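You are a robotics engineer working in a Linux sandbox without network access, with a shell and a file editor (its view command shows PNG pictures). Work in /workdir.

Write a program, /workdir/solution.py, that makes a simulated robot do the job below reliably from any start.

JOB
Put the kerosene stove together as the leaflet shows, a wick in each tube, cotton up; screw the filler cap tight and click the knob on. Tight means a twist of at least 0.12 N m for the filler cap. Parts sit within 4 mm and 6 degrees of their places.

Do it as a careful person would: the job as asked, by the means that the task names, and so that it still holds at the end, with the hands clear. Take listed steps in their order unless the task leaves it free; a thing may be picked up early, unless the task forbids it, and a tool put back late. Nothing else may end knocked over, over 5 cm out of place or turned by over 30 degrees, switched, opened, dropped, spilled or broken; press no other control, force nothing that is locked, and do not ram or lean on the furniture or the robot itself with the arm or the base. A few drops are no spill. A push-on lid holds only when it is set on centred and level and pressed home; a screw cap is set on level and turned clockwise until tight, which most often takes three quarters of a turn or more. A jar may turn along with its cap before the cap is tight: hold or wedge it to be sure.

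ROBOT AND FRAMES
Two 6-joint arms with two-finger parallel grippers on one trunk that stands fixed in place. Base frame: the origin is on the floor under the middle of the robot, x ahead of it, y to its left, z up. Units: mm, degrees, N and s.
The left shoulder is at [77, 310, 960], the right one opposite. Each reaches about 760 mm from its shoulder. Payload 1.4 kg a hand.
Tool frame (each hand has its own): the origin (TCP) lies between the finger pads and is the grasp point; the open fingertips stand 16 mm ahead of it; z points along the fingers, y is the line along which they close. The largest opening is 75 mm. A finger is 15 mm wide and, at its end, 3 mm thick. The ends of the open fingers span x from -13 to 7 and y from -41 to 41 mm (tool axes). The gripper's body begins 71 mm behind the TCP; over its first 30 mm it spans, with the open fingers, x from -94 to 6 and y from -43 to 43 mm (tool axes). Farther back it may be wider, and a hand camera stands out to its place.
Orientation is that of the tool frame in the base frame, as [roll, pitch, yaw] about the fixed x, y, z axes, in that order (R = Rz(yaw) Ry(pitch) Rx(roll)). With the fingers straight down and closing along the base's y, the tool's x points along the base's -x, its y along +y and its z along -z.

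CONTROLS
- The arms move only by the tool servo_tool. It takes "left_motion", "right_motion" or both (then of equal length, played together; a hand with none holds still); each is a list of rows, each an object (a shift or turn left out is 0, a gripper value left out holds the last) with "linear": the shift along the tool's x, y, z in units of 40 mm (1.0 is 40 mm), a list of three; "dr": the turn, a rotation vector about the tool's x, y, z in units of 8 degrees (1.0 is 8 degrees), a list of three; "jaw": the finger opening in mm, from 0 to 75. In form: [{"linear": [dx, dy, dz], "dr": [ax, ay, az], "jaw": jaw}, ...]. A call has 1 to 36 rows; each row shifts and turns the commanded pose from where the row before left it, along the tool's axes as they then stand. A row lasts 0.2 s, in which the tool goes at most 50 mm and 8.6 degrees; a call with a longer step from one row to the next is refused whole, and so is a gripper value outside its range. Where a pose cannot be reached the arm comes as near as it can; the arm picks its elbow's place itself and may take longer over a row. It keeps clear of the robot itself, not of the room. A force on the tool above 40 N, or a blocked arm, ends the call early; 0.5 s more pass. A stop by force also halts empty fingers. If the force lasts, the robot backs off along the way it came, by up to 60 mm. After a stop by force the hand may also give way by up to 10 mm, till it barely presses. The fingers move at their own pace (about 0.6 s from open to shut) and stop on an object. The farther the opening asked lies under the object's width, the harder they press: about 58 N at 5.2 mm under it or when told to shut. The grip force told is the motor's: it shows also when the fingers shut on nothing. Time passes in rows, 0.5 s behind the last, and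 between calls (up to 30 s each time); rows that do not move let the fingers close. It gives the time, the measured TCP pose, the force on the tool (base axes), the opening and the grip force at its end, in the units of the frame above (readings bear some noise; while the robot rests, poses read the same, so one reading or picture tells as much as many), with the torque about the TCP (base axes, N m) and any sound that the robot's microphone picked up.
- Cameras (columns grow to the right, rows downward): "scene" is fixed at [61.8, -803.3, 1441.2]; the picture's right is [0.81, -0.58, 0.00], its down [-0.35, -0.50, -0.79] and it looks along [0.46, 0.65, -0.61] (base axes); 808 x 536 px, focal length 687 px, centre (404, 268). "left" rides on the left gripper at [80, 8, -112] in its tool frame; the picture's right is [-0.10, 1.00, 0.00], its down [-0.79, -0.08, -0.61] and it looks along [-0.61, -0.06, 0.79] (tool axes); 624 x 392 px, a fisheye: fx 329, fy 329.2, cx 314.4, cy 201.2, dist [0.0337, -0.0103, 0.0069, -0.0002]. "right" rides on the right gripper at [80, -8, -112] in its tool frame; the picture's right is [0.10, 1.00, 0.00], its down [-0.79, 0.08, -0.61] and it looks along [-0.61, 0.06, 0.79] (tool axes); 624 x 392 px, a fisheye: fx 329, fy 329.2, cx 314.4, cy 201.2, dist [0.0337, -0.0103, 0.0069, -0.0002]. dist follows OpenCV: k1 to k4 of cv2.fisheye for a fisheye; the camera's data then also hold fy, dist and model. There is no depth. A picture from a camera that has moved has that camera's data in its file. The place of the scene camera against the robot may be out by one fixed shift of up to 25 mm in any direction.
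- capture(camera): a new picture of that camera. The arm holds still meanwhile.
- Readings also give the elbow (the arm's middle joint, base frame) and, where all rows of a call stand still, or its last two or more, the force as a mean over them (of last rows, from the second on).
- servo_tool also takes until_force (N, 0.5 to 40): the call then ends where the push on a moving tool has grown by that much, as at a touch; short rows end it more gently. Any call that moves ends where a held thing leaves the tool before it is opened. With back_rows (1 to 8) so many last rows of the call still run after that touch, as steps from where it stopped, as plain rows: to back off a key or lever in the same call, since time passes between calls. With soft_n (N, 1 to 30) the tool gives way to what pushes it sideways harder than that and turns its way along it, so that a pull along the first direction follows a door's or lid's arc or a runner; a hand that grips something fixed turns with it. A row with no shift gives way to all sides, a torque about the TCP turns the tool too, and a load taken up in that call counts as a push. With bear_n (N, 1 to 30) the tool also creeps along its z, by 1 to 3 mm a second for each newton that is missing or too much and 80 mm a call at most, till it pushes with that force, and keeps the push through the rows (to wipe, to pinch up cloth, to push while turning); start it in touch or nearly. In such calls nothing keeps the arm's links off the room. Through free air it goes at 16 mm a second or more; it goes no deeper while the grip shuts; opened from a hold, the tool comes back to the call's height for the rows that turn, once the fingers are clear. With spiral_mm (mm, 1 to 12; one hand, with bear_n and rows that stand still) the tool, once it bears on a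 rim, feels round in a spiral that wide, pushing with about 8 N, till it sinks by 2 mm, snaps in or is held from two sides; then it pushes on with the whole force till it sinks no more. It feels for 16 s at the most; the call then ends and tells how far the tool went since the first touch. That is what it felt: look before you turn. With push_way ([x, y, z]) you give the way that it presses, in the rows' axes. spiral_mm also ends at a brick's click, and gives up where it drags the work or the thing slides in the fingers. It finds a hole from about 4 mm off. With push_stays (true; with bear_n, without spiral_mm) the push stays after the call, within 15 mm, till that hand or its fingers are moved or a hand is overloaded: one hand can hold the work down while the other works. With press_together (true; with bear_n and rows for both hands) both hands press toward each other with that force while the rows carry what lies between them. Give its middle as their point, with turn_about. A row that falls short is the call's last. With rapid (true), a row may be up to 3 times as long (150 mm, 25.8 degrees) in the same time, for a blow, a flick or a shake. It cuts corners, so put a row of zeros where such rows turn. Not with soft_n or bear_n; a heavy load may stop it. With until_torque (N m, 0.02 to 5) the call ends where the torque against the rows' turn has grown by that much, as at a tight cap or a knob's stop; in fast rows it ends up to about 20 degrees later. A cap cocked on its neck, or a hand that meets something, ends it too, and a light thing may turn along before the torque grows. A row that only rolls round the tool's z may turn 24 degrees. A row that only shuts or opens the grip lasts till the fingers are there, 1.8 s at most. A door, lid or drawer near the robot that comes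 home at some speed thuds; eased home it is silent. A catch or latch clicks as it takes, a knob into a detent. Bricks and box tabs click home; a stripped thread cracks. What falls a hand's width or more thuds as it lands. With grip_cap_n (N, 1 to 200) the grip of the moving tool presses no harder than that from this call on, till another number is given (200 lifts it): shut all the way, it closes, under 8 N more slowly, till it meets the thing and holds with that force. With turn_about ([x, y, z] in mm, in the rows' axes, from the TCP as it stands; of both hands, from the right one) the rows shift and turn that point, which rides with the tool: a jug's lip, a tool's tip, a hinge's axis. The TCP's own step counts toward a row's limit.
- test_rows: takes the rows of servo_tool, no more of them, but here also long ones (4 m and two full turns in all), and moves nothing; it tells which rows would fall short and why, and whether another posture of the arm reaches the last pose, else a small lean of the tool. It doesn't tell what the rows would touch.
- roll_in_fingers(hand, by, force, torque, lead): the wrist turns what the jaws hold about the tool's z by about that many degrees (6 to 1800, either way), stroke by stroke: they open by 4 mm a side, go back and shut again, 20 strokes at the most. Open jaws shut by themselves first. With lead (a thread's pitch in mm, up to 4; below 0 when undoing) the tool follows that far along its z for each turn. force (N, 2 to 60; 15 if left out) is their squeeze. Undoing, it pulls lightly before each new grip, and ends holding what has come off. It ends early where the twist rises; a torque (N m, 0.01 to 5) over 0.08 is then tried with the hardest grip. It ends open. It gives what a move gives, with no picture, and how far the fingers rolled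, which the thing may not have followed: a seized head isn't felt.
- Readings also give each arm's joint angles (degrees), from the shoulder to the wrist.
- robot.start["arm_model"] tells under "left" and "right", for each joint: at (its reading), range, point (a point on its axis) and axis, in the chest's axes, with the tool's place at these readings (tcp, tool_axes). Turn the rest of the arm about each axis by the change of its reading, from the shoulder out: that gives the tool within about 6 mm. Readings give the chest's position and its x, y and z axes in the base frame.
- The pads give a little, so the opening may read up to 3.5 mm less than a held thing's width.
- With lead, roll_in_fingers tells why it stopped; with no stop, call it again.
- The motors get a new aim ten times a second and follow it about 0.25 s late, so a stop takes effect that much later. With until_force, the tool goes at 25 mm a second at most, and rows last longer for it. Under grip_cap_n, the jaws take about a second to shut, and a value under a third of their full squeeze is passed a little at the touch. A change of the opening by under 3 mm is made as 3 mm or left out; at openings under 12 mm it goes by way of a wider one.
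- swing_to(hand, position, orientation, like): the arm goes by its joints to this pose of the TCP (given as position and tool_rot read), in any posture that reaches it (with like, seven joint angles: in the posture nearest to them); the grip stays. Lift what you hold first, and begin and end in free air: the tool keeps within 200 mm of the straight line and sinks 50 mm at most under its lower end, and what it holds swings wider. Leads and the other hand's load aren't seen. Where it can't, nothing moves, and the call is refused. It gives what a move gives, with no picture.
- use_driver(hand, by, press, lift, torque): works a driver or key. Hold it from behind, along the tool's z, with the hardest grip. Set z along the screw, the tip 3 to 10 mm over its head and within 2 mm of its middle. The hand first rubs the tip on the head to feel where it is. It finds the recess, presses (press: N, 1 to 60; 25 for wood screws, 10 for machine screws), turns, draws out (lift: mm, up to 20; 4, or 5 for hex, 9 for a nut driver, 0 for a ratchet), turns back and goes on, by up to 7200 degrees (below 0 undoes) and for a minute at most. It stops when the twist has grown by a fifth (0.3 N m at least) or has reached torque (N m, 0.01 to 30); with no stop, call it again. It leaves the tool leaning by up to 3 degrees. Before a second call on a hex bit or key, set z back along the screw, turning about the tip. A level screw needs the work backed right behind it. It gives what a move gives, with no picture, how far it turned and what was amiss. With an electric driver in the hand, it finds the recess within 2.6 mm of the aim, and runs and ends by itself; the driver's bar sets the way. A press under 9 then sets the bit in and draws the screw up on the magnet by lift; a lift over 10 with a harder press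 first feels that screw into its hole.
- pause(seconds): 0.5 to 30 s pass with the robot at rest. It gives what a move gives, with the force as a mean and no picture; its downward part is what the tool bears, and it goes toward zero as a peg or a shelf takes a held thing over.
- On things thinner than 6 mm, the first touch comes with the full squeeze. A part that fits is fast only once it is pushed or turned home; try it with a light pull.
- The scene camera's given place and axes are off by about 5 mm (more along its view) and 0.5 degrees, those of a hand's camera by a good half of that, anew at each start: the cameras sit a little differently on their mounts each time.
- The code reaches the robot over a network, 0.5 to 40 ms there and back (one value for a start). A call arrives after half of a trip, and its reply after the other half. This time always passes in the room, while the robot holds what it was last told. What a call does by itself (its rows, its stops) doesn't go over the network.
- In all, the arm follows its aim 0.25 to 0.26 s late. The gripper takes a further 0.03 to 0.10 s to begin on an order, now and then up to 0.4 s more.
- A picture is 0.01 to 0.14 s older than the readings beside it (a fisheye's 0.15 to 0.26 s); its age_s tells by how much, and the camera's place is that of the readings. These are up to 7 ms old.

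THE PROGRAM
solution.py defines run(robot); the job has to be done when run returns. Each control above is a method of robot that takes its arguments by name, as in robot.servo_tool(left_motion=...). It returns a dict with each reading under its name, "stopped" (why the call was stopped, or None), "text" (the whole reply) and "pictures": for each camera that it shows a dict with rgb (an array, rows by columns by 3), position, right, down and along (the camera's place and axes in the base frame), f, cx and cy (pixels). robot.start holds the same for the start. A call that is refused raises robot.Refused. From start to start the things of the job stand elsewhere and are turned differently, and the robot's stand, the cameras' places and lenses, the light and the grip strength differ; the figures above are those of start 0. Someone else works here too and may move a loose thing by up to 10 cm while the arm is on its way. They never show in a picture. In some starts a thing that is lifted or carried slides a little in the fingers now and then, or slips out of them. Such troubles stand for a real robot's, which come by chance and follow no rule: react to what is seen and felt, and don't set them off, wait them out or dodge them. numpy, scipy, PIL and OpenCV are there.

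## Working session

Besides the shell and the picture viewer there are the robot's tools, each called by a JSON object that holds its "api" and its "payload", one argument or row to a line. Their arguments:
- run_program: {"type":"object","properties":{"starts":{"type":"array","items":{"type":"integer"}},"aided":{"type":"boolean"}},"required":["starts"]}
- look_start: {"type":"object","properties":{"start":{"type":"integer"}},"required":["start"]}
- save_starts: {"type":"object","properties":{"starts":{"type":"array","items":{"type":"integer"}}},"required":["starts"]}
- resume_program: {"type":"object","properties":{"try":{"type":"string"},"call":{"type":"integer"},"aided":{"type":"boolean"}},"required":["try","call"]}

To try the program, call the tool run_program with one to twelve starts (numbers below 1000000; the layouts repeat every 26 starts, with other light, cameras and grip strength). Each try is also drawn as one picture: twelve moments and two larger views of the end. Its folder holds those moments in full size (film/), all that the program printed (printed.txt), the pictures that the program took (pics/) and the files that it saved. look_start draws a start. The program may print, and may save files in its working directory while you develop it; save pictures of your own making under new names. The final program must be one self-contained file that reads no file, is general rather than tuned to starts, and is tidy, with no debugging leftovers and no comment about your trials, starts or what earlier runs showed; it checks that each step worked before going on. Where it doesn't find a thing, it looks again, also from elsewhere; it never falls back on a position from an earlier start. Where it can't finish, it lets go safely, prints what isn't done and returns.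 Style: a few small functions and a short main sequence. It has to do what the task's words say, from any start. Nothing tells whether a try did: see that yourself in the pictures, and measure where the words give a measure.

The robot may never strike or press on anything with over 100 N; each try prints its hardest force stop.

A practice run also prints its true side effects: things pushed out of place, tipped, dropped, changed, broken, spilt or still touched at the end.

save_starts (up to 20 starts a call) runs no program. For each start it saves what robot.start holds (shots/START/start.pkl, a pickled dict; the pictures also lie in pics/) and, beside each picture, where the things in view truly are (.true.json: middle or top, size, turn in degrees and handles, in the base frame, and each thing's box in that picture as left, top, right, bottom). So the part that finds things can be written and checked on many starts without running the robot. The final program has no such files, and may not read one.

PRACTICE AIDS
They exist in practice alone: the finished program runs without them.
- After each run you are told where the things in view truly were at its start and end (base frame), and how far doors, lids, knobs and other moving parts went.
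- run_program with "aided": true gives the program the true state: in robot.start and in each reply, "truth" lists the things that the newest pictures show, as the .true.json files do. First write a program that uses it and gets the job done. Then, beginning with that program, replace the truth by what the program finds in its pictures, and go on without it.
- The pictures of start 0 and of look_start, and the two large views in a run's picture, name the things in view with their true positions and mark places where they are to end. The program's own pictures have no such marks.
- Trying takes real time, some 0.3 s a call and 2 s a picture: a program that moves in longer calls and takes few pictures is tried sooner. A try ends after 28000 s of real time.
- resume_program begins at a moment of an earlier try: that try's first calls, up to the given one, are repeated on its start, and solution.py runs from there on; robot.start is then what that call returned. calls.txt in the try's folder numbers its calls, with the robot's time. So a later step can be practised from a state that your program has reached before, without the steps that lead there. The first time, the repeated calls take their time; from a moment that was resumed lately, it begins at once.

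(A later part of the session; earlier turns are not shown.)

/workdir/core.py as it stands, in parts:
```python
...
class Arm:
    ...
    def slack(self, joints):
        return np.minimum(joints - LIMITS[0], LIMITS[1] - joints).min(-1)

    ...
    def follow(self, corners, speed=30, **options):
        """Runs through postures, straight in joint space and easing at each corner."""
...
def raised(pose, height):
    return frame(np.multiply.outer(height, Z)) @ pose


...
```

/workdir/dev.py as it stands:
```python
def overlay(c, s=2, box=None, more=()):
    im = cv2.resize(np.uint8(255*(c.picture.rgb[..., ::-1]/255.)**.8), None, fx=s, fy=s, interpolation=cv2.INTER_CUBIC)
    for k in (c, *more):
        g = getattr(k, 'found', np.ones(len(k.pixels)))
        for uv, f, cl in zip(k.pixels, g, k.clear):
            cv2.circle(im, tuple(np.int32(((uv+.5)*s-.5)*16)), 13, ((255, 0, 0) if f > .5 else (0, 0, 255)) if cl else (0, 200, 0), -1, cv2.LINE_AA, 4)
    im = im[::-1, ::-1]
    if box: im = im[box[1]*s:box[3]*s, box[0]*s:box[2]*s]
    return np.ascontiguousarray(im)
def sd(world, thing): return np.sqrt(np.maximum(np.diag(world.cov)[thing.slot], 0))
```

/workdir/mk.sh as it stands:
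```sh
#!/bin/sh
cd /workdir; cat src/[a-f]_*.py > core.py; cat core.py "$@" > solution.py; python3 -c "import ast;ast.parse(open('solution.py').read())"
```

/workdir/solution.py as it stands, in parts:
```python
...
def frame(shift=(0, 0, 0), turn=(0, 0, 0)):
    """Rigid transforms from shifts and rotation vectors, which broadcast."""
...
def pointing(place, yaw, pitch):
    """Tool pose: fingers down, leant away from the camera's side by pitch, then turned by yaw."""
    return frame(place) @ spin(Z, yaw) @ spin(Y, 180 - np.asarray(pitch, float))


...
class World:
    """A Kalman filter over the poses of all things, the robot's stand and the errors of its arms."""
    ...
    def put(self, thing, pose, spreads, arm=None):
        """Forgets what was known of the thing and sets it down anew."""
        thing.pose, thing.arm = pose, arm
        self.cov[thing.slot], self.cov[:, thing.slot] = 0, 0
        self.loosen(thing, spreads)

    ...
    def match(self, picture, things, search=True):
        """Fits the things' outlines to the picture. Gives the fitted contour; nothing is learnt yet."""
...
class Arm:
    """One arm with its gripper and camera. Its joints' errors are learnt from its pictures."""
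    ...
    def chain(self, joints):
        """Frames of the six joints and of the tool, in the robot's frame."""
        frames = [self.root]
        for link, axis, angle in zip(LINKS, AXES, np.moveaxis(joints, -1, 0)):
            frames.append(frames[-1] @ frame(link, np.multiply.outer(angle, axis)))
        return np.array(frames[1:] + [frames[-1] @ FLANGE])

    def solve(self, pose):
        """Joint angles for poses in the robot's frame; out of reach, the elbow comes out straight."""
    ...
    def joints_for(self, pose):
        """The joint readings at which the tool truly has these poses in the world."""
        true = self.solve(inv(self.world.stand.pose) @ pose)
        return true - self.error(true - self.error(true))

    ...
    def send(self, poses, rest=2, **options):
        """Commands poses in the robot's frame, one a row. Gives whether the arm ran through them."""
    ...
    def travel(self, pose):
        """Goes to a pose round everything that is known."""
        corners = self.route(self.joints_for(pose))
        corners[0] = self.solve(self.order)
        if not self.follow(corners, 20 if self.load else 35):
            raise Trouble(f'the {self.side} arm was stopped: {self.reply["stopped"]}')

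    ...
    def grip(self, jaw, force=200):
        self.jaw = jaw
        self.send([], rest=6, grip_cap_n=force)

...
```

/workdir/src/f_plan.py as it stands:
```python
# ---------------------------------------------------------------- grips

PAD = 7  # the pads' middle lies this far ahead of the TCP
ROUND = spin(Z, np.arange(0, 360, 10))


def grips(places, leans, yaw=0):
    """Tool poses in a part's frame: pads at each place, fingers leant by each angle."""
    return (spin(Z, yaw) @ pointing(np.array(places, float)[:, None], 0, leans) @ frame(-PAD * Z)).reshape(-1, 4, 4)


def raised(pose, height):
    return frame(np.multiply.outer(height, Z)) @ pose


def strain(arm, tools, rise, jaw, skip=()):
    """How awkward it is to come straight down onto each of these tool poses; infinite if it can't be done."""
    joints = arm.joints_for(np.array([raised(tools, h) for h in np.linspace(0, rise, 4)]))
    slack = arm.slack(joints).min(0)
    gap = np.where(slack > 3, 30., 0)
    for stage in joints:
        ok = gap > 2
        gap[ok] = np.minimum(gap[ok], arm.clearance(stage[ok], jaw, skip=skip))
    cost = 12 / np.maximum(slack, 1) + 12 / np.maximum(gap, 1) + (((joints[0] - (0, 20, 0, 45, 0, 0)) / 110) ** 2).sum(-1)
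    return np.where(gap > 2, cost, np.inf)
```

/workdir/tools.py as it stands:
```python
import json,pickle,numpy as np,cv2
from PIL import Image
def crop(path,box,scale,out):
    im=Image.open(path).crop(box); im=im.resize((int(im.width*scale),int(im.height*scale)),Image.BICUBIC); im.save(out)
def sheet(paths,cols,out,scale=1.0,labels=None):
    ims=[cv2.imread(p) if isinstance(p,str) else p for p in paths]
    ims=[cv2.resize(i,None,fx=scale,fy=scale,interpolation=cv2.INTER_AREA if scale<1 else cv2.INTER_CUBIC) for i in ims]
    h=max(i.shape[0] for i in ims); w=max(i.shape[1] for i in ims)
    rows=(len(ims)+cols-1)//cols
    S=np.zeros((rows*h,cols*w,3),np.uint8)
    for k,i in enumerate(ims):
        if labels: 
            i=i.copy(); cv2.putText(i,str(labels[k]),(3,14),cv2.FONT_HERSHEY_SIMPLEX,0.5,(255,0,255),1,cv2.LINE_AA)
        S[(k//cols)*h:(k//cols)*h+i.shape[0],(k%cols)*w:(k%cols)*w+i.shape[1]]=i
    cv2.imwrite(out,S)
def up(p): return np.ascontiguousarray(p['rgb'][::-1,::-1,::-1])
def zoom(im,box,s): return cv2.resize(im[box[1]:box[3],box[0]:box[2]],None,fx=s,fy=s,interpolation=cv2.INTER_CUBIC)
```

```bash
cd /workdir && cut -c1-210 runs/007_start2/printed.txt | head -110
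```

```text
[535. -30. 752.] 8
fingers 0.4599338492289691 0.9961157701862753
 pic0 call5 cal: q 0.76 s 4.6 d [  0.59 -11.5   -5.26   1.93  -2.95  -4.32] []
fingers 0.5342354706003323 0.7140249746327926
 pic1 call8 cal: q 0.72 s 3.1 d [ 0.31  1.38  4.85  0.11 -0.08 -0.54] []
[  81.3     7.06 -110.69]
fingers 0.5581116831274058 2.1486654934416727
 pic2 call12 cal: q 0.75 s 2.1 d [ -3.84 -10.69   0.39   2.12   0.02  -1.37] []
fingers 0.5802859025660818 1.3533852050657056
 pic3 call15 cal: q 0.74 s 1.7 d [-1.15 -0.57 -0.1   0.4  -0.08 -0.08] []
[  79.22   -6.19 -107.45]
plan wick0 [np.float64(5.877487236827836)] left 5 0 0
t 0.7841317653656006 pick [-165.36   69.     46.5     0.    -50.      0.  ] place [ 32.24  14.61 122.    -0.06 -50.    -0.12]
  [hover] call17 p [-164.34   69.69   87.13] lead [-0.98 -0.77 -0.66] F [0.1, 0.5, 0.5] T [0.0, 0.01, -0.06] w 26.1 0.1 None None []
 pic4 call18 pick: q 0.60 s 1.8 d [-0.66  0.17  0.9  -0.02 -0.13 -0.34] ['0.56/0.4']
  [down] call21 p [-165.93   69.59   45.83] lead [-0.92 -1.01 -1.97] F [0.0, -0.5, 1.1] T [0.0, 0.03, -0.01] w 26.1 0.0 None None []
  miss [-0.82 -0.62 -0.06  0.03  0.09 -0.09]
 pic5 call22 down: q 0.54 s 2.5 d [-1.58 -0.3  -0.65  0.15  0.09  0.03] ['0.42/1.2']
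  miss [ 0.74 -0.18  0.62 -0.11  0.01 -0.13]
  [grip] call23 p [-165.95   68.48   46.57] lead [-0.42 -0.21 -1.17] F [0.2, -0.7, -0.5] T [0.03, 0.02, -0.01] w 9.0 34.0 None None []
  [lift] call24 p [-167.15   69.75   81.36] lead [ 0.94 -1.57  3.62] F [0.4, 0.2, -1.2] T [0.0, -0.03, -0.01] w 9.0 33.4 None None []
 pic6 call25 lift: q 0.62 s 2.3 d [ 0.79 -0.04  0.46 -0.14  0.02 -0.07] ['0.50/1.3']
  slip [ 0.92  0.27  0.82  0.26 -0.9   0.03]
 pic7 call27 above: q 0.66 s 1.9 d [ 1.42  1.12 -0.11 -0.02  0.06  0.77] ['0.49/0.8']
 pic8 call34 mouth: q 0.67 s 1.5 d [ 0.07  1.24  1.3  -0.13  0.05 -0.02] ['0.08/0.2']
  tip miss [1.12 1.53 0.37] true [-0.3   0.3   0.13]
 pic9 call40 mouth: q 0.68 s 1.8 d [-0.75  1.79  0.21 -0.15  0.05 -0.09] ['0.50/0.4']
  tip miss [ 0.1  -0.36  0.2 ] true [-0.14  0.07  0.3 ]
  [mouth] call40 p [ 32.06  15.05 153.57] lead [ 0.59  1.88 -1.97] F [-2.5, 2.2, 0.6] T [0.03, 0.04, -0.01] w 9.0 33.9 None None []
  [in 10] call41 p [ 32.81  16.42 145.83] lead [-0.33  0.57 -4.3 ] F [0.7, -0.1, 0.7] T [0.03, 0.02, 0.02] w 9.0 33.3 None None []
  [in 22] call42 p [ 32.48  15.42 132.  ] lead [-0.98  0.35 -4.95] F [0.0, -0.6, 0.4] T [0.03, 0.06, -0.03] w 9.0 33.9 None None []
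 pic10 call43 in: q 0.64 s 0.8 d [ 0.1  -0.38 -0.14  0.06 -0.02  0.04] ['0.45/0.1']
  [open] call44 p [ 32.02  15.4  129.54] lead [-0.68 -0.05 -2.55] F [-2.1, 1.5, -0.9] T [0.0, 0.0, 0.01] w 17.9 0.1 None None []
 pic11 call46 left: q 0.67 s 0.8 d [ 0.35 -0.13 -0.02  0.04  0.05 -0.02] ['0.39/0.6']
  wick [38.08 15.21 75.5 ] [array([ 37.,  15., 101.])]
plan wick1 [np.float64(5.765907009957592)] left 5 1 33
t 0.8109467029571533 pick [-165.28  106.07   46.5     4.36  -49.87    9.36] place [ 33.52 -12.81 122.   -13.09 -48.82 -28.07]
  [hover] call47 p [-163.34  105.25   86.47] lead [-1.99  0.33  0.15] F [1.5, -1.8, -0.6] T [0.0, 0.06, -0.07] w 25.9 0.2 None None []
 pic12 call48 pick: q 0.57 s 1.4 d [ 0.63  0.26 -0.21 -0.11 -0.07  0.06] ['0.37/0.2']
  [down] call52 p [-163.97  105.21   49.5 ] lead [-1.36  0.24 -3.57] F [0.5, -1.2, 0.7] T [0.04, 0.01, 0.01] w 25.9 0.1 None None []
  miss [ 3.03  1.1   1.03 -0.22  0.43  0.45]
 pic13 call53 down: q 0.49 s 4.0 d [-1.08 -0.79 -0.51  0.27  0.27 -0.02] ['0.37/0.2']
  miss [ 4.1   1.89  1.55 -0.49  0.16  0.46]
  [grip] call54 p [-163.99  105.96   49.13] lead [-0.86 -1.26 -2.17] F [-0.4, 0.2, 0.1] T [0.02, 0.0, 0.02] w 9.0 33.2 None None []
  [lift] call55 p [-164.8   106.05   85.18] lead [ 0.16 -1.43  1.04] F [0.4, -0.5, -1.3] T [-0.01, -0.02, 0.03] w 9.0 32.8 None None []
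 pic14 call56 lift: q 0.55 s 2.6 d [ 0.91 -0.42 -0.7   0.06 -0.15  0.17] ['0.52/2.1']
  slip [ 2.34 -1.56  0.69 -1.36 -2.07 -0.01]
 pic15 call58 above: q 0.73 s 2.0 d [ 0.84  1.12 -0.53  0.12  0.08  0.29] ['0.57/1.2']
 pic16 call65 mouth: q 0.70 s 1.6 d [ 0.42  2.    0.22 -0.14  0.06 -0.06] ['0.64/0.5']
  tip miss [ 0.44  2.5  -0.96] true [-1.73  0.32 -0.54]
 pic17 call71 mouth: q 0.71 s 0.8 d [-0.27  0.25 -0.03  0.01 -0.06 -0.03] ['0.64/0.4']
  tip miss [-0.21 -0.03 -0.28] true [-2.19  0.86 -0.22]
  [mouth] call71 p [ 33.61 -13.07 156.44] lead [ 0.47  0.46 -3.02] F [-0.5, 1.0, 0.4] T [0.0, -0.01, 0.02] w 9.0 33.2 None None []
  [in 10] call72 p [ 34.28 -13.72 149.7 ] lead [-0.22  0.94 -5.87] F [-0.5, -0.3, 1.2] T [0.03, 0.03, -0.01] w 9.0 32.7 None None []
  [in 22] call73 p [ 34.62 -13.8  136.22] lead [-1.29  1.54 -7.26] F [0.7, -0.5, 0.8] T [0.02, -0.01, 0.01] w 9.0 33.1 None None []
 pic18 call74 in: q 0.69 s 1.4 d [-0.34  0.26  0.2   0.05 -0.05  0.04] ['0.56/0.2']
  [open] call75 p [ 34.31 -13.04 133.39] lead [-0.49  0.74 -4.46] F [-0.7, 1.0, 0.0] T [-0.03, -0.04, 0.0] w 17.9 0.0 None None []
 pic19 call77 left: q 0.72 s 1.8 d [ 0.81  0.1   0.36  0.03  0.08 -0.01] ['0.67/0.5']
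  wick [ 38.26 -15.84  75.12] [array([ 37., -16., 101.]), array([ 37.,  15., 101.])]
plan wick2 [np.float64(6.058149087629965)] left 6 2 2
t 0.6991877555847168 pick [-165.7   142.93   45.5    10.47  -59.37   18.13] place [ 11.27  34.23 121.    10.5  -59.36  18.19]
  [hover] call78 p [-164.68  141.8    84.77] lead [-0.83  0.36  1.21] F [0.8, -1.0, -0.4] T [0.04, 0.06, -0.02] w 25.9 0.1 None None []
 pic20 call79 pick: q 0.61 s 2.6 d [-0.92  0.09  0.31  0.11  0.26 -0.02] ['0.49/0.3']
  [down] call86 p [-165.2   142.41   48.35] lead [-1.18  1.32 -1.92] F [-0.5, 0.5, 0.1] T [-0.03, 0.02, 0.01] w 25.9 0.0 None None []
  miss [ 2.63  0.56  1.15 -0.3   0.34  0.06]
 pic21 call87 down: q 0.47 s 2.0 d [-0.06 -0.18 -0.52  0.18 -0.06 -0.1 ] ['0.34/0.2']
  miss [ 2.68  0.77  1.66 -0.48  0.39  0.16]
  [grip] call88 p [-166.02  143.39   47.47] lead [-0.68  0.02 -0.82] F [0.6, 0.0, 0.8] T [0.01, 0.05, -0.01] w 8.8 33.7 None None []
  [lift] call89 p [-167.55  145.18   84.85] lead [ 0.88 -1.73  1.42] F [-0.5, 0.0, -1.7] T [-0.06, -0.01, 0.03] w 8.8 33.6 None None []
 pic22 call90 lift: q 0.60 s 2.1 d [-0.05 -0.96 -0.81  0.29 -0.02  0.09] ['0.50/1.0']
  slip [ 1.13  0.53  0.25  0.42 -0.91  0.03]
 pic23 call92 above: q 0.72 s 2.3 d [ 1.14 -1.32  0.25  0.09  0.1   0.01] ['0.41/0.8']
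 pic24 call99 mouth: q 0.68 s 1.0 d [ 0.13  0.6   0.97 -0.12  0.03 -0.08] ['0.46/0.9']
  tip miss [ 0.24  1.32 -3.6 ] true [-1.37  0.62  0.1 ]
 pic25 call105 mouth: q 0.69 s 0.5 d [-0.21 -0.04  0.01  0.02  0.01 -0.05] ['0.33/0.3']
  tip miss [ 0.14 -0.24 -0.36] true [-1.43  0.83 -0.14]
  [mouth] call105 p [  9.75  33.87 154.63] lead [1.49 0.42 2.03] F [-1.5, 0.6, 0.0] T [-0.04, 0.03, 0.01] w 9.0 33.9 None None []
  [in 10] call106 p [ 10.2   33.22 149.9 ] lead [ 0.94  1.   -2.83] F [-0.7, 1.0, -0.3] T [-0.05, 0.07, 0.01] w 9.0 34.1 None None []
  [in 22] call107 p [ 10.05  34.54 134.18] lead [ 0.43  0.53 -3.9 ] F [0.8, -1.1, 1.4] T [0.01, 0.0, 0.0] w 9.0 34.2 None None []
 pic26 call108 in: q 0.60 s 1.2 d [ 0.15  0.08  0.4   0.02  0.09 -0.02] ['0.28/0.3']
  [open] call109 p [ 10.15  34.47 133.65] lead [ 0.53  0.73 -3.7 ] F [0.0, 0.8, 0.9] T [0.0, 0.02, 0.02] w 17.9 0.0 None None []
 pic27 call111 left: q 0.70 s 1.0 d [ 0.26  0.26  0.45 -0.1  -0.04  0.  ] ['0.04/0.8']
  wick [16.26 36.34 75.5 ] [array([ 15.,  37., 101.]), array([ 37., -16., 101.]), array([ 37.,  15., 101.])]
plan wick3 [np.float64(5.821934455937902)] left 5 3 32
t 0.6966345310211182 pick [-164.64  180.32   46.5    13.08  -48.82   28.05] place [ 12.04 -33.98 122.   -17.5  -47.88 -37.54]
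  [hover] call112 p [-163.39  180.8    86.09] lead [-1.3  -0.74  0.78] F [-0.1, -1.4, 0.1] T [0.04, -0.03, 0.01] w 25.9 0.1 None None []
 pic28 call113 pick: q 0.62 s 2.9 d [ 0.05  0.26 -0.99  0.16  0.34  0.22] ['0.36/0.4']
  [down] call119 p [-162.89  178.49   50.63] lead [-0.29  0.29 -3.2 ] F [-0.5, -0.5, 0.4] T [-0.01, 0.03, -0.01] w 25.9 0.1 None None []
  miss [ 3.54  2.5   2.16 -0.41  0.21  0.35]
 pic29 call120 down: q 0.59 s 2.3 d [-0.8   0.62  0.54 -0.1  -0.21 -0.14] ['0.36/0.6']
  miss [ 4.34  1.89  1.6  -0.31  0.42  0.49]
  [grip] call121 p [-162.8   180.81   49.86] lead [ 0.11 -1.01 -2.2 ] F [-1.0, 0.9, 0.0] T [0.0, -0.02, 0.03] w 9.0 35.1 None None []
  [lift] call122 p [-163.94  181.41   85.75] lead [ 1.32 -1.77  1.81] F [-0.6, -0.3, -0.4] T [0.0, -0.07, 0.02] w 8.8 23.8 None None []
 pic30 call123 lift: q 0.62 s 1.7 d [ 0.13  0.13 -0.31 -0.01  0.13  0.05] ['0.53/1.7']
  slip [ 1.47 -1.75  0.28 -1.54 -1.24 -0.01]
 pic31 call125 above: q 0.74 s 1.2 d [ 0.66 -1.46 -0.15  0.08  0.15  0.17] ['0.61/1.0']
 pic32 call132 mouth: q 0.72 s 1.3 d [ 0.03  0.42 -0.41  0.02  0.03  0.04] ['0.55/0.5']
  tip miss [-0.17  0.68 -0.87] true [-0.05  1.68 -0.63]
 pic33 call138 mouth: q 0.71 s 0.8 d [ 0.16  0.59  0.08 -0.05  0.03 -0.05] ['0.35/0.3']
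  tip miss [-0.14  1.45 -3.71] true [-0.06  1.97 -0.79]
 pic34 call144 mouth: q 0.72 s 1.0 d [ 0.08  0.29 -0.22 -0.05  0.04  0.06] ['0.57/0.5']
  tip miss [-0.39  0.61  0.47] true [-0.69  1.66  0.03]
  [mouth] call144 p [ 11.49 -34.75 158.04] lead [ 0.74 -0.41  3.81] F [3.0, -2.0, -0.3] T [0.01, -0.01, -0.01] w 8.8 23.9 None None []
  [in 10] call145 p [ 12.73 -35.6  156.42] lead [-0.1  -0.33 -4.83] F [1.0, 0.0, 0.8] T [-0.01, 0.0, 0.0] w 8.8 24.0 None None []
  [in 22] call146 p [ 12.08 -36.59 135.98] lead [-0.42  0.88 -5.17] F [-0.4, 0.1, -0.3] T [0.02, 0.06, 0.0] w 8.8 23.1 None None []
 pic35 call147 in: q 0.70 s 1.2 d [ 0.17  0.94  0.03 -0.07  0.01 -0.13] ['0.35/0.2']
  [open] call148 p [ 12.43 -35.67 133.66] lead [-0.22  0.68 -3.07] F [-1.2, 1.2, 0.4] T [0.02, 0.01, 0.02] w 17.8 0.1 None None []
 pic36 call150 left: q 0.73 s 0.6 d [ 0.34 -0.16 -0.03 -0.02  0.08  0.02] ['0.54/0.2']
  wick [ 15.07 -38.38  75.15] [array([ 16., -37., 101.]), array([ 15.,  37., 101.]), array([ 37., -16., 101.]), array([ 37.,  15., 101.])]
plan wick4 [np.float64(6.116999416862615)] left 6 3 2
```

```bash
cd /workdir && python3 -c "
from tools import *
sheet([cv2.imread(f'runs/007_start2/o{i:03d}.jpg')[300:784,324:924] for i in (64,65,66,67,70,71,72,73,7)],3,'v/a.png',1.0)"
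```

```text
(no output)
```

View /workdir/v/a.png

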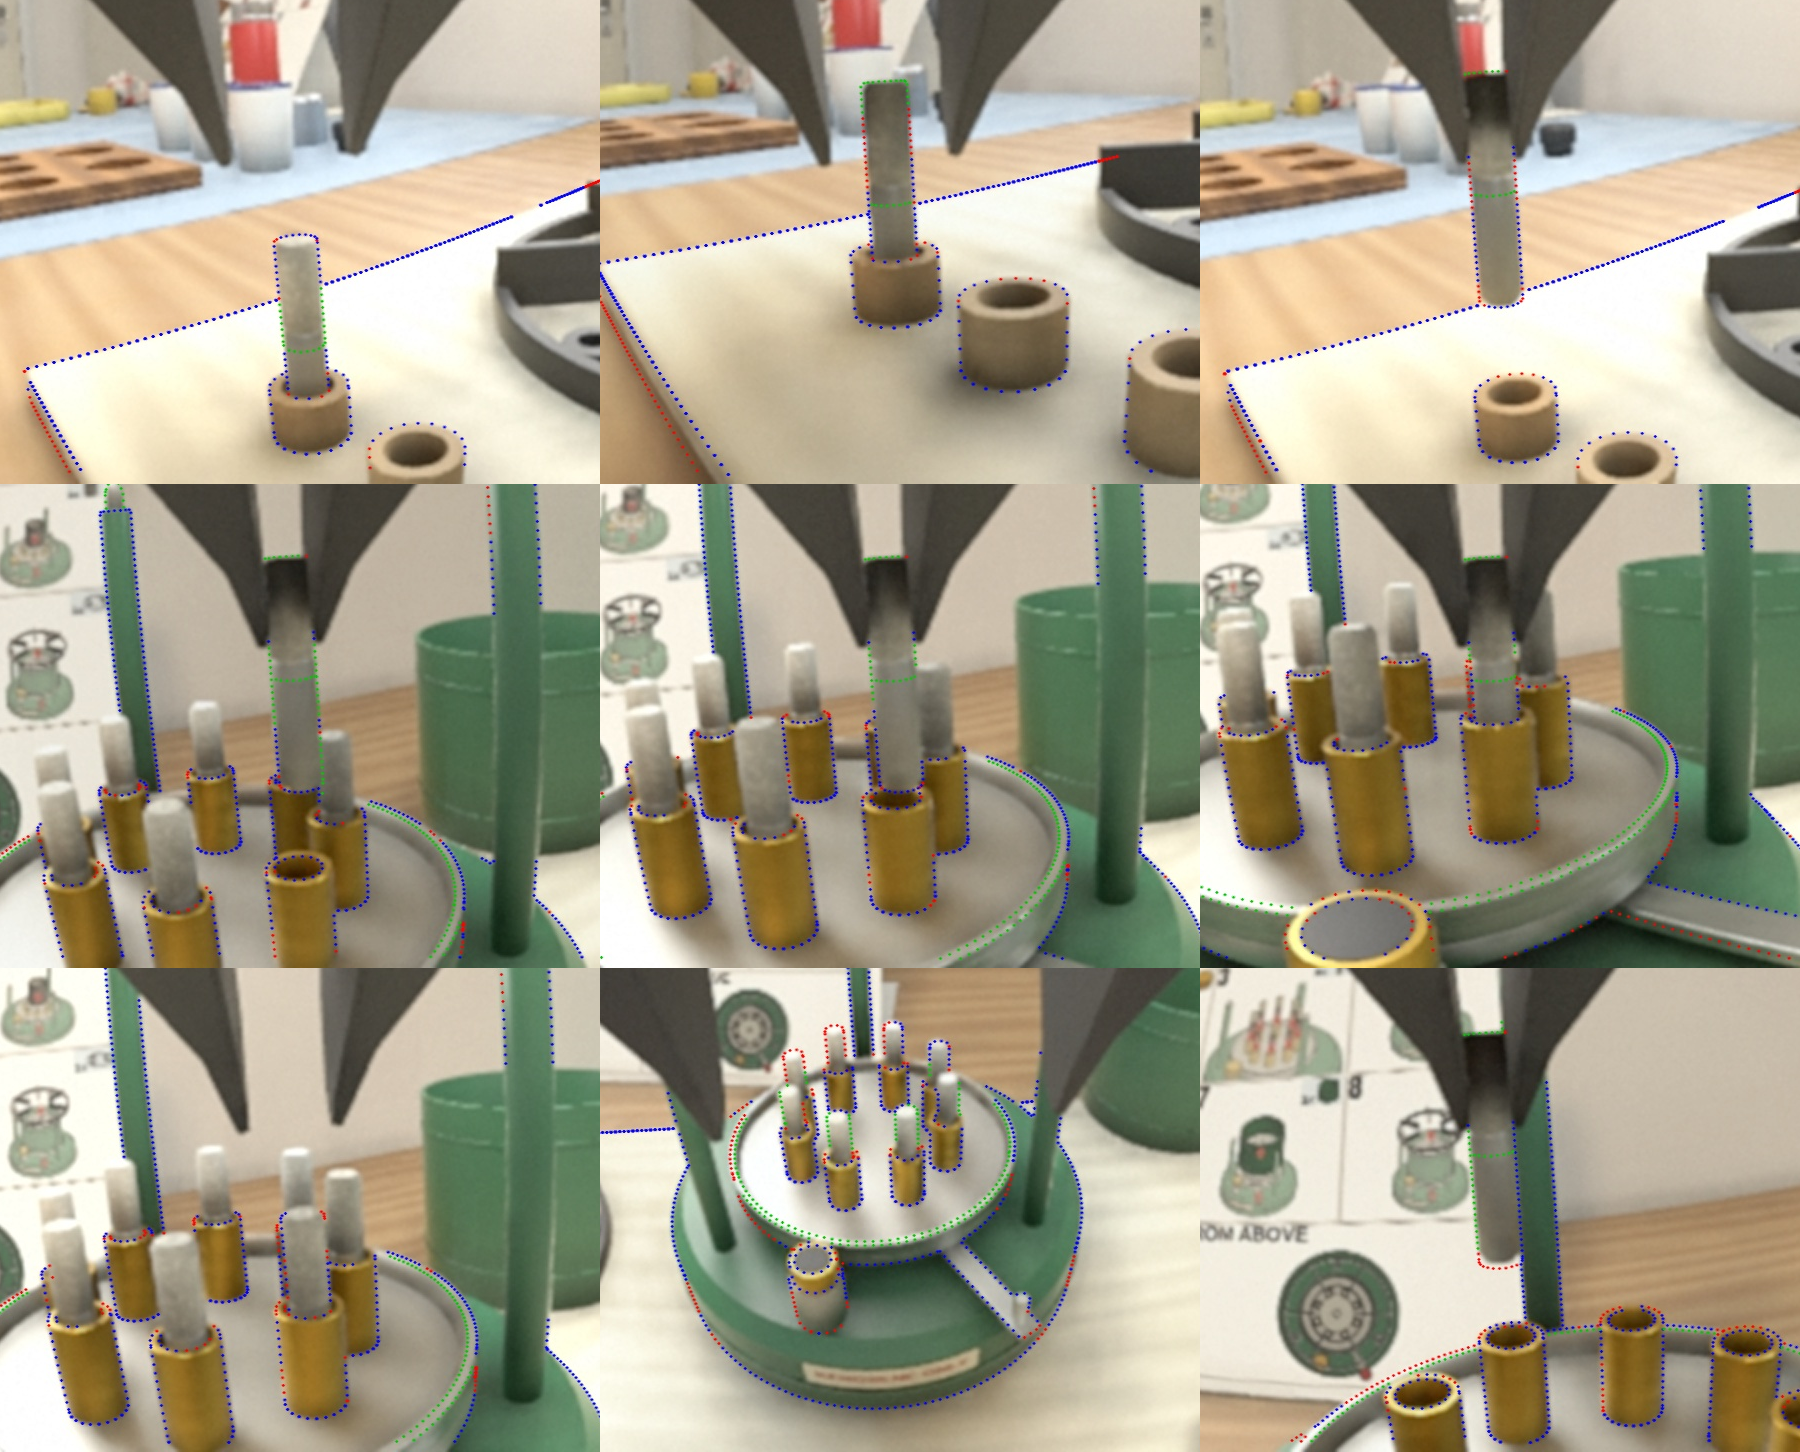

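```bash
cd /workdir
cat > x2.py <<'E'
def run(robot):
    w = World(); w.put(w.stand, frame((-535, 30, -752)), np.zeros(6)); a = Arm(robot, w, 'left')
    out = []
    def rec(tag):
        out.append((tag, a.reply['clock'], a.solve(a.order), a.joints)); print(tag, '%.1f' % a.reply['clock'], a.solve(a.order) - q0, a.joints - q0, 'lead', a.solve(a.order) - a.joints)
    for P in (pointing((-160, 200, 200), 0, 20), pointing((0, 200, 230), 0, 55)):
        a.travel(P); q0 = a.joints_for(P); rec('arrive')
        for t in (.5, .5, 1, 3):
            a.reply = robot.pause(seconds=t); rec('pause')
        for d in (.2, .4, .6, .8, 1, 1.3, 1.6, 2, 1.7, 1.4, 1.1, .8, .5, .2, -.2, -1, -2):
            a.send([a.chain(q0 + d)[-1]], rest=2); rec(f'step {d}')
        for t in (.5, .5, 1, 3):
            a.reply = robot.pause(seconds=t); rec('pause')
        a.send([a.chain(q0)[-1]], rest=0); rec('back')
        for k in range(4):
            a.send([], rest=1); rec('row')
        a.send([], rest=10); rec('rows')
        a.grip(20); rec('grip')
E
./mk.sh dev.py xcommon.py x2.py
```

```text
(no output)
```

{"api": "run_program", "payload": {
  "starts": [2]
}}

```text
start 2: the program ran to its end; ended at 86 s after 66 calls; force stops 0; side effects: none; picture: runs/008_start2/film.png
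truly, at the start (base frame, mm): stove wick middle [375.0, 305.0, 778.0], turned -90.0 degrees; stove wick middle [375.0, 267.0, 778.0], turned -90.0 degrees; stove wick middle [375.0, 229.0, 778.0], turned -90.0 degrees; stove wick middle [375.0, 191.0, 778.0], turned -90.0 degrees; stove wick middle [375.0, 153.0, 778.0], turned -90.0 degrees; stove wick middle [375.0, 115.0, 778.0], turned -90.0 degrees; stove wick middle [375.0, 77.0, 778.0], turned -90.0 degrees; stove wick middle [375.0, 39.0, 778.0], turned -90.0 degrees; inner burner sleeve middle [422.0, -442.0, 796.0], turned 32.0 degrees; outer burner sleeve middle [405.0, -315.0, 800.0], turned -90.0 degrees; heat shield middle [648.0, -264.0, 808.0], turned -26.0 degrees; flame spreader middle [355.0, -199.0, 766.0], turned 56.0 degrees; pan support middle [530.0, 242.0, 765.0], turned -167.0 degrees; filler cap middle [327.0, 177.0, 761.0], turned 69.0 degrees; lever knob middle [363.0, -43.0, 763.0], turned 88.0 degrees; cream work board middle [490.0, -30.0, 753.0], turned -90.0 degrees
truly, at the end (base frame, mm): stove wick middle [375.0, 305.0, 778.0], turned -90.0 degrees; stove wick middle [375.0, 267.0, 778.0], turned -90.0 degrees; stove wick middle [375.0, 229.0, 778.0], turned -90.0 degrees; stove wick middle [375.0, 191.0, 778.0], turned -90.0 degrees; stove wick middle [375.0, 153.0, 778.0], turned -90.0 degrees; stove wick middle [375.0, 115.0, 778.0], turned -90.0 degrees; stove wick middle [375.0, 77.0, 778.0], turned -90.0 degrees; stove wick middle [375.0, 39.0, 778.0], turned -90.0 degrees; inner burner sleeve middle [422.0, -442.0, 796.0], turned 32.0 degrees; outer burner sleeve middle [405.0, -315.0, 800.0], turned -90.0 degrees; heat shield middle [648.0, -264.0, 808.0], turned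 -26.0 degrees; flame spreader middle [355.0, -199.0, 766.0], turned 56.0 degrees; pan support middle [530.0, 242.0, 765.0], turned -167.0 degrees; filler cap middle [327.0, 177.0, 761.0], turned 69.0 degrees; lever knob middle [363.0, -43.0, 763.0], turned 88.0 degrees; stove tank middle [533.0, -30.0, 855.0], turned -90.0 degrees
.24] lead [ 0.36  0.29  0.21 -0.03  0.13  0.36]
step 2 61.7 [2. 2. 2. 2. 2. 2.] [1.9  1.49 1.83 2.   1.66 1.9 ] lead [ 0.1   0.51  0.17 -0.    0.34  0.1 ]
step 1.7 62.8 [1.7 1.7 1.7 1.7 1.7 1.7] [1.68 1.55 1.6  2.19 1.74 1.82] lead [ 0.02  0.15  0.1  -0.49 -0.04 -0.12]
step 1.4 63.9 [1.4 1.4 1.4 1.4 1.4 1.4] [1.5  1.52 1.16 2.1  1.71 1.37] lead [-0.1  -0.12  0.24 -0.7  -0.31  0.03]
step 1.1 65.0 [1.1 1.1 1.1 1.1 1.1 1.1] [1.34 1.48 1.14 1.54 1.22 1.34] lead [-0.24 -0.38 -0.04 -0.44 -0.12 -0.24]
step 0.8 66.1 [0.8 0.8 0.8 0.8 0.8 0.8] [1.05 1.19 0.7  1.24 0.64 1.21] lead [-0.25 -0.39  0.1  -0.44  0.16 -0.41]
step 0.5 67.2 [0.5 0.5 0.5 0.5 0.5 0.5] [0.75 0.81 0.69 0.77 0.36 0.74] lead [-0.25 -0.31 -0.19 -0.27  0.14 -0.24]
step 0.2 68.3 [0.2 0.2 0.2 0.2 0.2 0.2] [0.4  0.66 0.25 0.72 0.24 0.33] lead [-0.2  -0.46 -0.05 -0.52 -0.04 -0.13]
step -0.2 69.5 [-0.2 -0.2 -0.2 -0.2 -0.2 -0.2] [-0.23  0.26 -0.01  0.09  0.1   0.  ] lead [ 0.03 -0.46 -0.19 -0.29 -0.3  -0.2 ]
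step -1 70.6 [-1. -1. -1. -1. -1. -1.] [-0.76 -0.56 -0.92 -0.65 -0.84 -0.7 ] lead [-0.24 -0.44 -0.08 -0.35 -0.16 -0.3 ]
step -2 71.7 [-2. -2. -2. -2. -2. -2.] [-1.82 -1.63 -1.79 -1.69 -1.92 -1.64] lead [-0.18 -0.37 -0.21 -0.31 -0.08 -0.36]
pause 72.7 [-2. -2. -2. -2. -2. -2.] [-1.87 -1.61 -1.82 -1.66 -1.8  -1.72] lead [-0.13 -0.39 -0.18 -0.34 -0.2  -0.28]
pause 73.7 [-2. -2. -2. -2. -2. -2.] [-1.87 -1.61 -1.84 -1.64 -1.8  -1.72] lead [-0.13 -0.39 -0.16 -0.36 -0.2  -0.28]
pause 75.2 [-2. -2. -2. -2. -2. -2.] [-1.88 -1.59 -1.9  -1.61 -1.79 -1.73] lead [-0.12 -0.41 -0.1  -0.39 -0.21 -0.27]
pause 78.7 [-2. -2. -2. -2. -2. -2.] [-1.89 -1.59 -1.96 -1.54 -1.78 -1.73] lead [-0.11 -0.41 -0.04 -0.46 -0.22 -0.27]
back 79.4 [ 0. -0.  0. -0. -0.  0.] [-0.32 -0.49 -0.71  0.31 -0.19 -0.32] lead [ 0.32  0.49  0.71 -0.31  0.19  0.32]
row 80.1 [ 0. -0.  0. -0. -0.  0.] [-0.29 -0.53 -0.68  0.29 -0.31 -0.3 ] lead [ 0.29  0.53  0.68 -0.29  0.31  0.3 ]
row 80.8 [ 0. -0.  0. -0. -0.  0.] [-0.28 -0.53 -0.65  0.26 -0.32 -0.3 ] lead [ 0.28  0.53  0.65 -0.26  0.32  0.3 ]
row 81.5 [ 0. -0.  0. -0. -0.  0.] [-0.29 -0.55 -0.63  0.26 -0.31 -0.3 ] lead [ 0.29  0.55  0.63 -0.26  0.31  0.3 ]
row 82.2 [ 0. -0.  0. -0. -0.  0.] [-0.29 -0.55 -0.61  0.23 -0.31 -0.3 ] lead [ 0.29  0.55  0.61 -0.23  0.31  0.3 ]
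rows 84.8 [ 0. -0.  0. -0. -0.  0.] [-0.31 -0.52 -0.6   0.23 -0.2  -0.32] lead [ 0.31  0.52  0.6  -0.23  0.2   0.32]
grip 86.5 [ 0. -0.  0. -0. -0.  0.] [-0.3  -0.53 -0.57  0.2  -0.21 -0.31] lead [ 0.3   0.53  0.57 -0.2   0.21  0.31]
```

```bash
cd /workdir && cat $(ls -d runs/* | tail -1)/printed.txt | sed 's/  */ /g'
```

```text
arrive 2.2 [ 0. -0. 0. -0. -0. 0.] [ 0.03 0.49 -0.19 0.14 -0.26 -0.12] lead [-0.03 -0.49 0.19 -0.14 0.26 0.12]
pause 3.2 [ 0. -0. 0. -0. -0. 0.] [ 0.03 0.49 -0.19 0.14 -0.26 -0.12] lead [-0.03 -0.49 0.19 -0.14 0.26 0.12]
pause 4.2 [ 0. -0. 0. -0. -0. 0.] [ 0.03 0.49 -0.19 0.14 -0.26 -0.12] lead [-0.03 -0.49 0.19 -0.14 0.26 0.12]
pause 5.7 [ 0. -0. 0. -0. -0. 0.] [ 0.04 0.46 -0.16 0.13 -0.26 -0.11] lead [-0.04 -0.46 0.16 -0.13 0.26 0.11]
pause 9.2 [ 0. -0. 0. -0. -0. 0.] [ 0.06 0.45 -0.13 0.11 -0.27 -0.1 ] lead [-0.06 -0.45 0.13 -0.11 0.27 0.1 ]
step 0.2 10.3 [0.2 0.2 0.2 0.2 0.2 0.2] [ 0.07 0.31 0.18 -0.02 0.07 0.1 ] lead [ 0.13 -0.11 0.02 0.22 0.13 0.1 ]
step 0.4 11.4 [0.4 0.4 0.4 0.4 0.4 0.4] [0.13 0.28 0.53 0.24 0.43 0.17] lead [ 0.27 0.12 -0.13 0.16 -0.03 0.23]
step 0.6 12.5 [0.6 0.6 0.6 0.6 0.6 0.6] [0.34 0.31 0.74 0.59 0.59 0.48] lead [ 0.26 0.29 -0.14 0.01 0.01 0.12]
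step 0.8 13.6 [0.8 0.8 0.8 0.8 0.8 0.8] [0.83 0.67 0.77 0.97 0.62 0.66] lead [-0.03 0.13 0.03 -0.17 0.18 0.14]
step 1 14.7 [1. 1. 1. 1. 1. 1.] [0.93 0.83 0.78 1.15 0.96 0.81] lead [ 0.07 0.17 0.22 -0.15 0.04 0.19]
step 1.3 15.8 [1.3 1.3 1.3 1.3 1.3 1.3] [1.07 1.04 1.09 1.17 1.28 1.07] lead [0.23 0.26 0.21 0.13 0.02 0.23]
step 1.6 17.0 [1.6 1.6 1.6 1.6 1.6 1.6] [1.35 1.38 1.51 1.23 1.49 1.34] lead [0.25 0.22 0.09 0.37 0.11 0.26]
step 2 18.1 [2. 2. 2. 2. 2. 2.] [1.75 1.95 1.65 1.89 1.84 1.86] lead [0.25 0.05 0.35 0.11 0.16 0.14]
step 1.7 19.2 [1.7 1.7 1.7 1.7 1.7 1.7] [1.51 1.92 1.69 1.88 1.78 1.73] lead [ 0.19 -0.22 0.01 -0.18 -0.08 -0.03]
step 1.4 20.3 [1.4 1.4 1.4 1.4 1.4 1.4] [1.46 1.81 1.58 1.75 1.71 1.72] lead [-0.06 -0.41 -0.18 -0.35 -0.31 -0.32]
step 1.1 21.4 [1.1 1.1 1.1 1.1 1.1 1.1] [1.1 1.53 1.06 1.64 1.47 1.28] lead [-0. -0.43 0.04 -0.54 -0.37 -0.18]
step 0.8 22.5 [0.8 0.8 0.8 0.8 0.8 0.8] [0.9 1.09 0.84 0.97 1.06 0.96] lead [-0.1 -0.29 -0.04 -0.17 -0.26 -0.16]
step 0.5 23.6 [0.5 0.5 0.5 0.5 0.5 0.5] [0.8 0.95 0.4 0.93 0.57 0.65] lead [-0.3 -0.45 0.1 -0.43 -0.07 -0.15]
step 0.2 24.7 [0.2 0.2 0.2 0.2 0.2 0.2] [0.62 0.66 0.15 0.74 0.34 0.38] lead [-0.42 -0.46 0.05 -0.54 -0.14 -0.18]
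step -0.2 25.8 [-0.2 -0.2 -0.2 -0.2 -0.2 -0.2] [ 0.03 0.23 -0.24 0.3 -0.09 0.17] lead [-0.23 -0.43 0.04 -0.5 -0.11 -0.37]
step -1 27.0 [-1. -1. -1. -1. -1. -1.] [-0.62 -0.68 -0.87 -0.65 -1.01 -0.83] lead [-0.38 -0.32 -0.13 -0.35 0.01 -0.17]
step -2 28.1 [-2. -2. -2. -2. -2. -2.] [-1.73 -1.73 -2.09 -1.44 -1.81 -1.64] lead [-0.27 -0.27 0.09 -0.56 -0.19 -0.36]
pause 29.1 [-2. -2. -2. -2. -2. -2.] [-1.76 -1.81 -1.98 -1.55 -1.76 -1.65] lead [-0.24 -0.19 -0.02 -0.45 -0.24 -0.35]
pause 30.1 [-2. -2. -2. -2. -2. -2.] [-1.76 -1.81 -2. -1.53 -1.76 -1.65] lead [-0.24 -0.19 0. -0.47 -0.24 -0.35]
pause 31.6 [-2. -2. -2. -2. -2. -2.] [-1.77 -1.79 -2.06 -1.5 -1.76 -1.65] lead [-0.23 -0.21 0.06 -0.5 -0.24 -0.35]
pause 35.1 [-2. -2. -2. -2. -2. -2.] [-1.78 -1.78 -2.09 -1.48 -1.75 -1.67] lead [-0.22 -0.22 0.09 -0.52 -0.25 -0.33]
back 35.8 [ 0. -0. 0. -0. -0. 0.] [ 0.2 -0.25 -0.64 -0.11 -0.32 0.32] lead [-0.2 0.25 0.64 0.11 0.32 -0.32]
row 36.5 [ 0. -0. 0. -0. -0. 0.] [ 0.2 -0.17 -0.72 -0.01 -0.36 0.31] lead [-0.2 0.17 0.72 0.01 0.36 -0.31]
row 37.2 [ 0. -0. 0. -0. -0. 0.] [ 0.2 -0.17 -0.72 -0.01 -0.36 0.31] lead [-0.2 0.17 0.72 0.01 0.36 -0.31]
row 37.9 [ 0. -0. 0. -0. -0. 0.] [ 0.2 -0.17 -0.72 -0.01 -0.36 0.31] lead [-0.2 0.17 0.72 0.01 0.36 -0.31]
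row 38.6 [ 0. -0. 0. -0. -0. 0.] [ 0.21 -0.18 -0.69 -0.04 -0.36 0.32] lead [-0.21 0.18 0.69 0.04 0.36 -0.32]
rows 41.1 [ 0. -0. 0. -0. -0. 0.] [ 0.21 -0.18 -0.67 -0.06 -0.36 0.32] lead [-0.21 0.18 0.67 0.06 0.36 -0.32]
grip 43.2 [ 0. -0. 0. -0. -0. 0.] [ 0.19 0.31 -0.76 0.56 -0.26 0.26] lead [-0.19 -0.31 0.76 -0.56 0.26 -0.26]
arrive 45.8 [ 0. -0. 0. -0. -0. 0.] [-0.2 -0.33 -0.15 0.48 0.03 -0.23] lead [ 0.2 0.33 0.15 -0.48 -0.03 0.23]
pause 46.8 [ 0. -0. 0. -0. -0. 0.] [-0.24 -0.31 -0.18 0.52 0.16 -0.26] lead [ 0.24 0.31 0.18 -0.52 -0.16 0.26]
pause 47.8 [ 0. -0. 0. -0. -0. 0.] [-0.24 -0.31 -0.18 0.52 0.16 -0.26] lead [ 0.24 0.31 0.18 -0.52 -0.16 0.26]
pause 49.3 [ 0. -0. 0. -0. -0. 0.] [-0.24 -0.32 -0.14 0.5 0.16 -0.26] lead [ 0.24 0.32 0.14 -0.5 -0.16 0.26]
pause 52.8 [ 0. -0. 0. -0. -0. 0.] [-0.2 -0.34 -0.07 0.42 0.05 -0.18] lead [ 0.2 0.34 0.07 -0.42 -0.05 0.18]
step 0.2 53.9 [0.2 0.2 0.2 0.2 0.2 0.2] [ 0.08 -0.02 0.28 0.17 0.03 0.16] lead [ 0.12 0.22 -0.08 0.03 0.17 0.04]
step 0.4 55.0 [0.4 0.4 0.4 0.4 0.4 0.4] [0.11 0.06 0.23 0.34 0.49 0.18] lead [ 0.29 0.34 0.17 0.06 -0.09 0.22]
step 0.6 56.1 [0.6 0.6 0.6 0.6 0.6 0.6] [0.44 0.1 0.62 0.36 0.68 0.37] lead [ 0.16 0.5 -0.02 0.24 -0.08 0.23]
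step 0.8 57.2 [0.8 0.8 0.8 0.8 0.8 0.8] [0.69 0.13 1.31 0.71 0.82 0.67] lead [ 0.11 0.67 -0.51 0.09 -0.02 0.13]
step 1 58.4 [1. 1. 1. 1. 1. 1.] [0.87 0.63 1.17 1.16 0.74 0.89] lead [ 0.13 0.37 -0.17 -0.16 0.26 0.11]
step 1.3 59.5 [1.3 1.3 1.3 1.3 1.3 1.3] [0.96 1.02 1.24 1.11 1.26 1.03] lead [0.34 0.28 0.06 0.19 0.04 0.27]
step 1.6 60.6 [1.6 1.6 1.6 1.6 1.6 1.6] [1.24 1.31 1.39 1.63 1.47 1.24] lead [ 0.36 0.29 0.21 -0.03 0.13 0.36]
step 2 61.7 [2. 2. 2. 2. 2. 2.] [1.9 1.49 1.83 2. 1.66 1.9 ] lead [ 0.1 0.51 0.17 -0. 0.34 0.1 ]
step 1.7 62.8 [1.7 1.7 1.7 1.7 1.7 1.7] [1.68 1.55 1.6 2.19 1.74 1.82] lead [ 0.02 0.15 0.1 -0.49 -0.04 -0.12]
step 1.4 63.9 [1.4 1.4 1.4 1.4 1.4 1.4] [1.5 1.52 1.16 2.1 1.71 1.37] lead [-0.1 -0.12 0.24 -0.7 -0.31 0.03]
step 1.1 65.0 [1.1 1.1 1.1 1.1 1.1 1.1] [1.34 1.48 1.14 1.54 1.22 1.34] lead [-0.24 -0.38 -0.04 -0.44 -0.12 -0.24]
step 0.8 66.1 [0.8 0.8 0.8 0.8 0.8 0.8] [1.05 1.19 0.7 1.24 0.64 1.21] lead [-0.25 -0.39 0.1 -0.44 0.16 -0.41]
step 0.5 67.2 [0.5 0.5 0.5 0.5 0.5 0.5] [0.75 0.81 0.69 0.77 0.36 0.74] lead [-0.25 -0.31 -0.19 -0.27 0.14 -0.24]
step 0.2 68.3 [0.2 0.2 0.2 0.2 0.2 0.2] [0.4 0.66 0.25 0.72 0.24 0.33] lead [-0.2 -0.46 -0.05 -0.52 -0.04 -0.13]
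step -0.2 69.5 [-0.2 -0.2 -0.2 -0.2 -0.2 -0.2] [-0.23 0.26 -0.01 0.09 0.1 0. ] lead [ 0.03 -0.46 -0.19 -0.29 -0.3 -0.2 ]
step -1 70.6 [-1. -1. -1. -1. -1. -1.] [-0.76 -0.56 -0.92 -0.65 -0.84 -0.7 ] lead [-0.24 -0.44 -0.08 -0.35 -0.16 -0.3 ]
step -2 71.7 [-2. -2. -2. -2. -2. -2.] [-1.82 -1.63 -1.79 -1.69 -1.92 -1.64] lead [-0.18 -0.37 -0.21 -0.31 -0.08 -0.36]
pause 72.7 [-2. -2. -2. -2. -2. -2.] [-1.87 -1.61 -1.82 -1.66 -1.8 -1.72] lead [-0.13 -0.39 -0.18 -0.34 -0.2 -0.28]
pause 73.7 [-2. -2. -2. -2. -2. -2.] [-1.87 -1.61 -1.84 -1.64 -1.8 -1.72] lead [-0.13 -0.39 -0.16 -0.36 -0.2 -0.28]
pause 75.2 [-2. -2. -2. -2. -2. -2.] [-1.88 -1.59 -1.9 -1.61 -1.79 -1.73] lead [-0.12 -0.41 -0.1 -0.39 -0.21 -0.27]
pause 78.7 [-2. -2. -2. -2. -2. -2.] [-1.89 -1.59 -1.96 -1.54 -1.78 -1.73] lead [-0.11 -0.41 -0.04 -0.46 -0.22 -0.27]
back 79.4 [ 0. -0. 0. -0. -0. 0.] [-0.32 -0.49 -0.71 0.31 -0.19 -0.32] lead [ 0.32 0.49 0.71 -0.31 0.19 0.32]
row 80.1 [ 0. -0. 0. -0. -0. 0.] [-0.29 -0.53 -0.68 0.29 -0.31 -0.3 ] lead [ 0.29 0.53 0.68 -0.29 0.31 0.3 ]
row 80.8 [ 0. -0. 0. -0. -0. 0.] [-0.28 -0.53 -0.65 0.26 -0.32 -0.3 ] lead [ 0.28 0.53 0.65 -0.26 0.32 0.3 ]
row 81.5 [ 0. -0. 0. -0. -0. 0.] [-0.29 -0.55 -0.63 0.26 -0.31 -0.3 ] lead [ 0.29 0.55 0.63 -0.26 0.31 0.3 ]
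row 82.2 [ 0. -0. 0. -0. -0. 0.] [-0.29 -0.55 -0.61 0.23 -0.31 -0.3 ] lead [ 0.29 0.55 0.61 -0.23 0.31 0.3 ]
rows 84.8 [ 0. -0. 0. -0. -0. 0.] [-0.31 -0.52 -0.6 0.23 -0.2 -0.32] lead [ 0.31 0.52 0.6 -0.23 0.2 0.32]
grip 86.5 [ 0. -0. 0. -0. -0. 0.] [-0.3 -0.53 -0.57 0.2 -0.21 -0.31] lead [ 0.3 0.53 0.57 -0.2 0.21 0.31]
```

```bash
cd /workdir
cat >> xcommon.py <<'E'
import builtins
_out = open('log.txt', 'w')
def print(*a): builtins.print(*a, file=_out, flush=True)
E
cat > x2.py <<'E'
def run(robot):
    w = World(); w.put(w.stand, frame((-535, 30, -752)), np.zeros(6)); rng = np.random.default_rng(1)
    for side in ('left', 'right'):
      a = Arm(robot, w, side); sg = 1 if side == 'left' else -1; res = {}
      for n in range(48):
        P = pointing((rng.uniform(-200, 0), sg * rng.uniform(180, 300), 220), rng.uniform(-20, 20), rng.uniform(30, 60))
        if a.slack(a.joints_for(raised(P, 30))) < 5: continue
        a.follow([a.solve(a.order), a.joints_for(raised(P, 30))]); g = a.joints_for(P); mode = 'ABCD'[n % 4]; e = []; sag = 0
        for it in range(3):
            dq = g - a.joints; o = a.solve(a.order)
            if mode == 'A': path = [o + dq]
            if mode == 'B': path = [g + .28 * np.tanh(dq / .1)]
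            if mode == 'C': path = [g + sag + k * np.sign(dq) * .3 for k in (1.6, 1.6, -1.3, -1.3, 1, 1, -.6, -.6, .3, 0)]
            if mode == 'D': path = [g + sag + k * np.sign(dq) * .3 for k in (2, -2, 1.7, -1.7, 1.4, -1.4, 1, -1, .6, -.6, 0)]
            if it == 0: path = [*np.linspace(o, path[0], 4)[1:-1]] + path
            a.send(a.chain(np.array(path))[-1]); e.append(np.r_[(a.pose - P)[:3, 3], a.joints - g]); sag = sag + .7 * (g - a.joints)
        res.setdefault(mode, []).append(e)
      for m, e in res.items():
        e = np.array(e); print(side, m, len(e), 'rms', np.sqrt((e[..., :3] ** 2).mean(0)).ravel(), 'mean0', e[:, 0].mean(0))
      a.follow([a.solve(a.order), a.joints_for(pointing((-280, sg * 400, 280), 0, 10))])
E
./mk.sh dev.py xcommon.py x2.py
```

```text
(no output)
```

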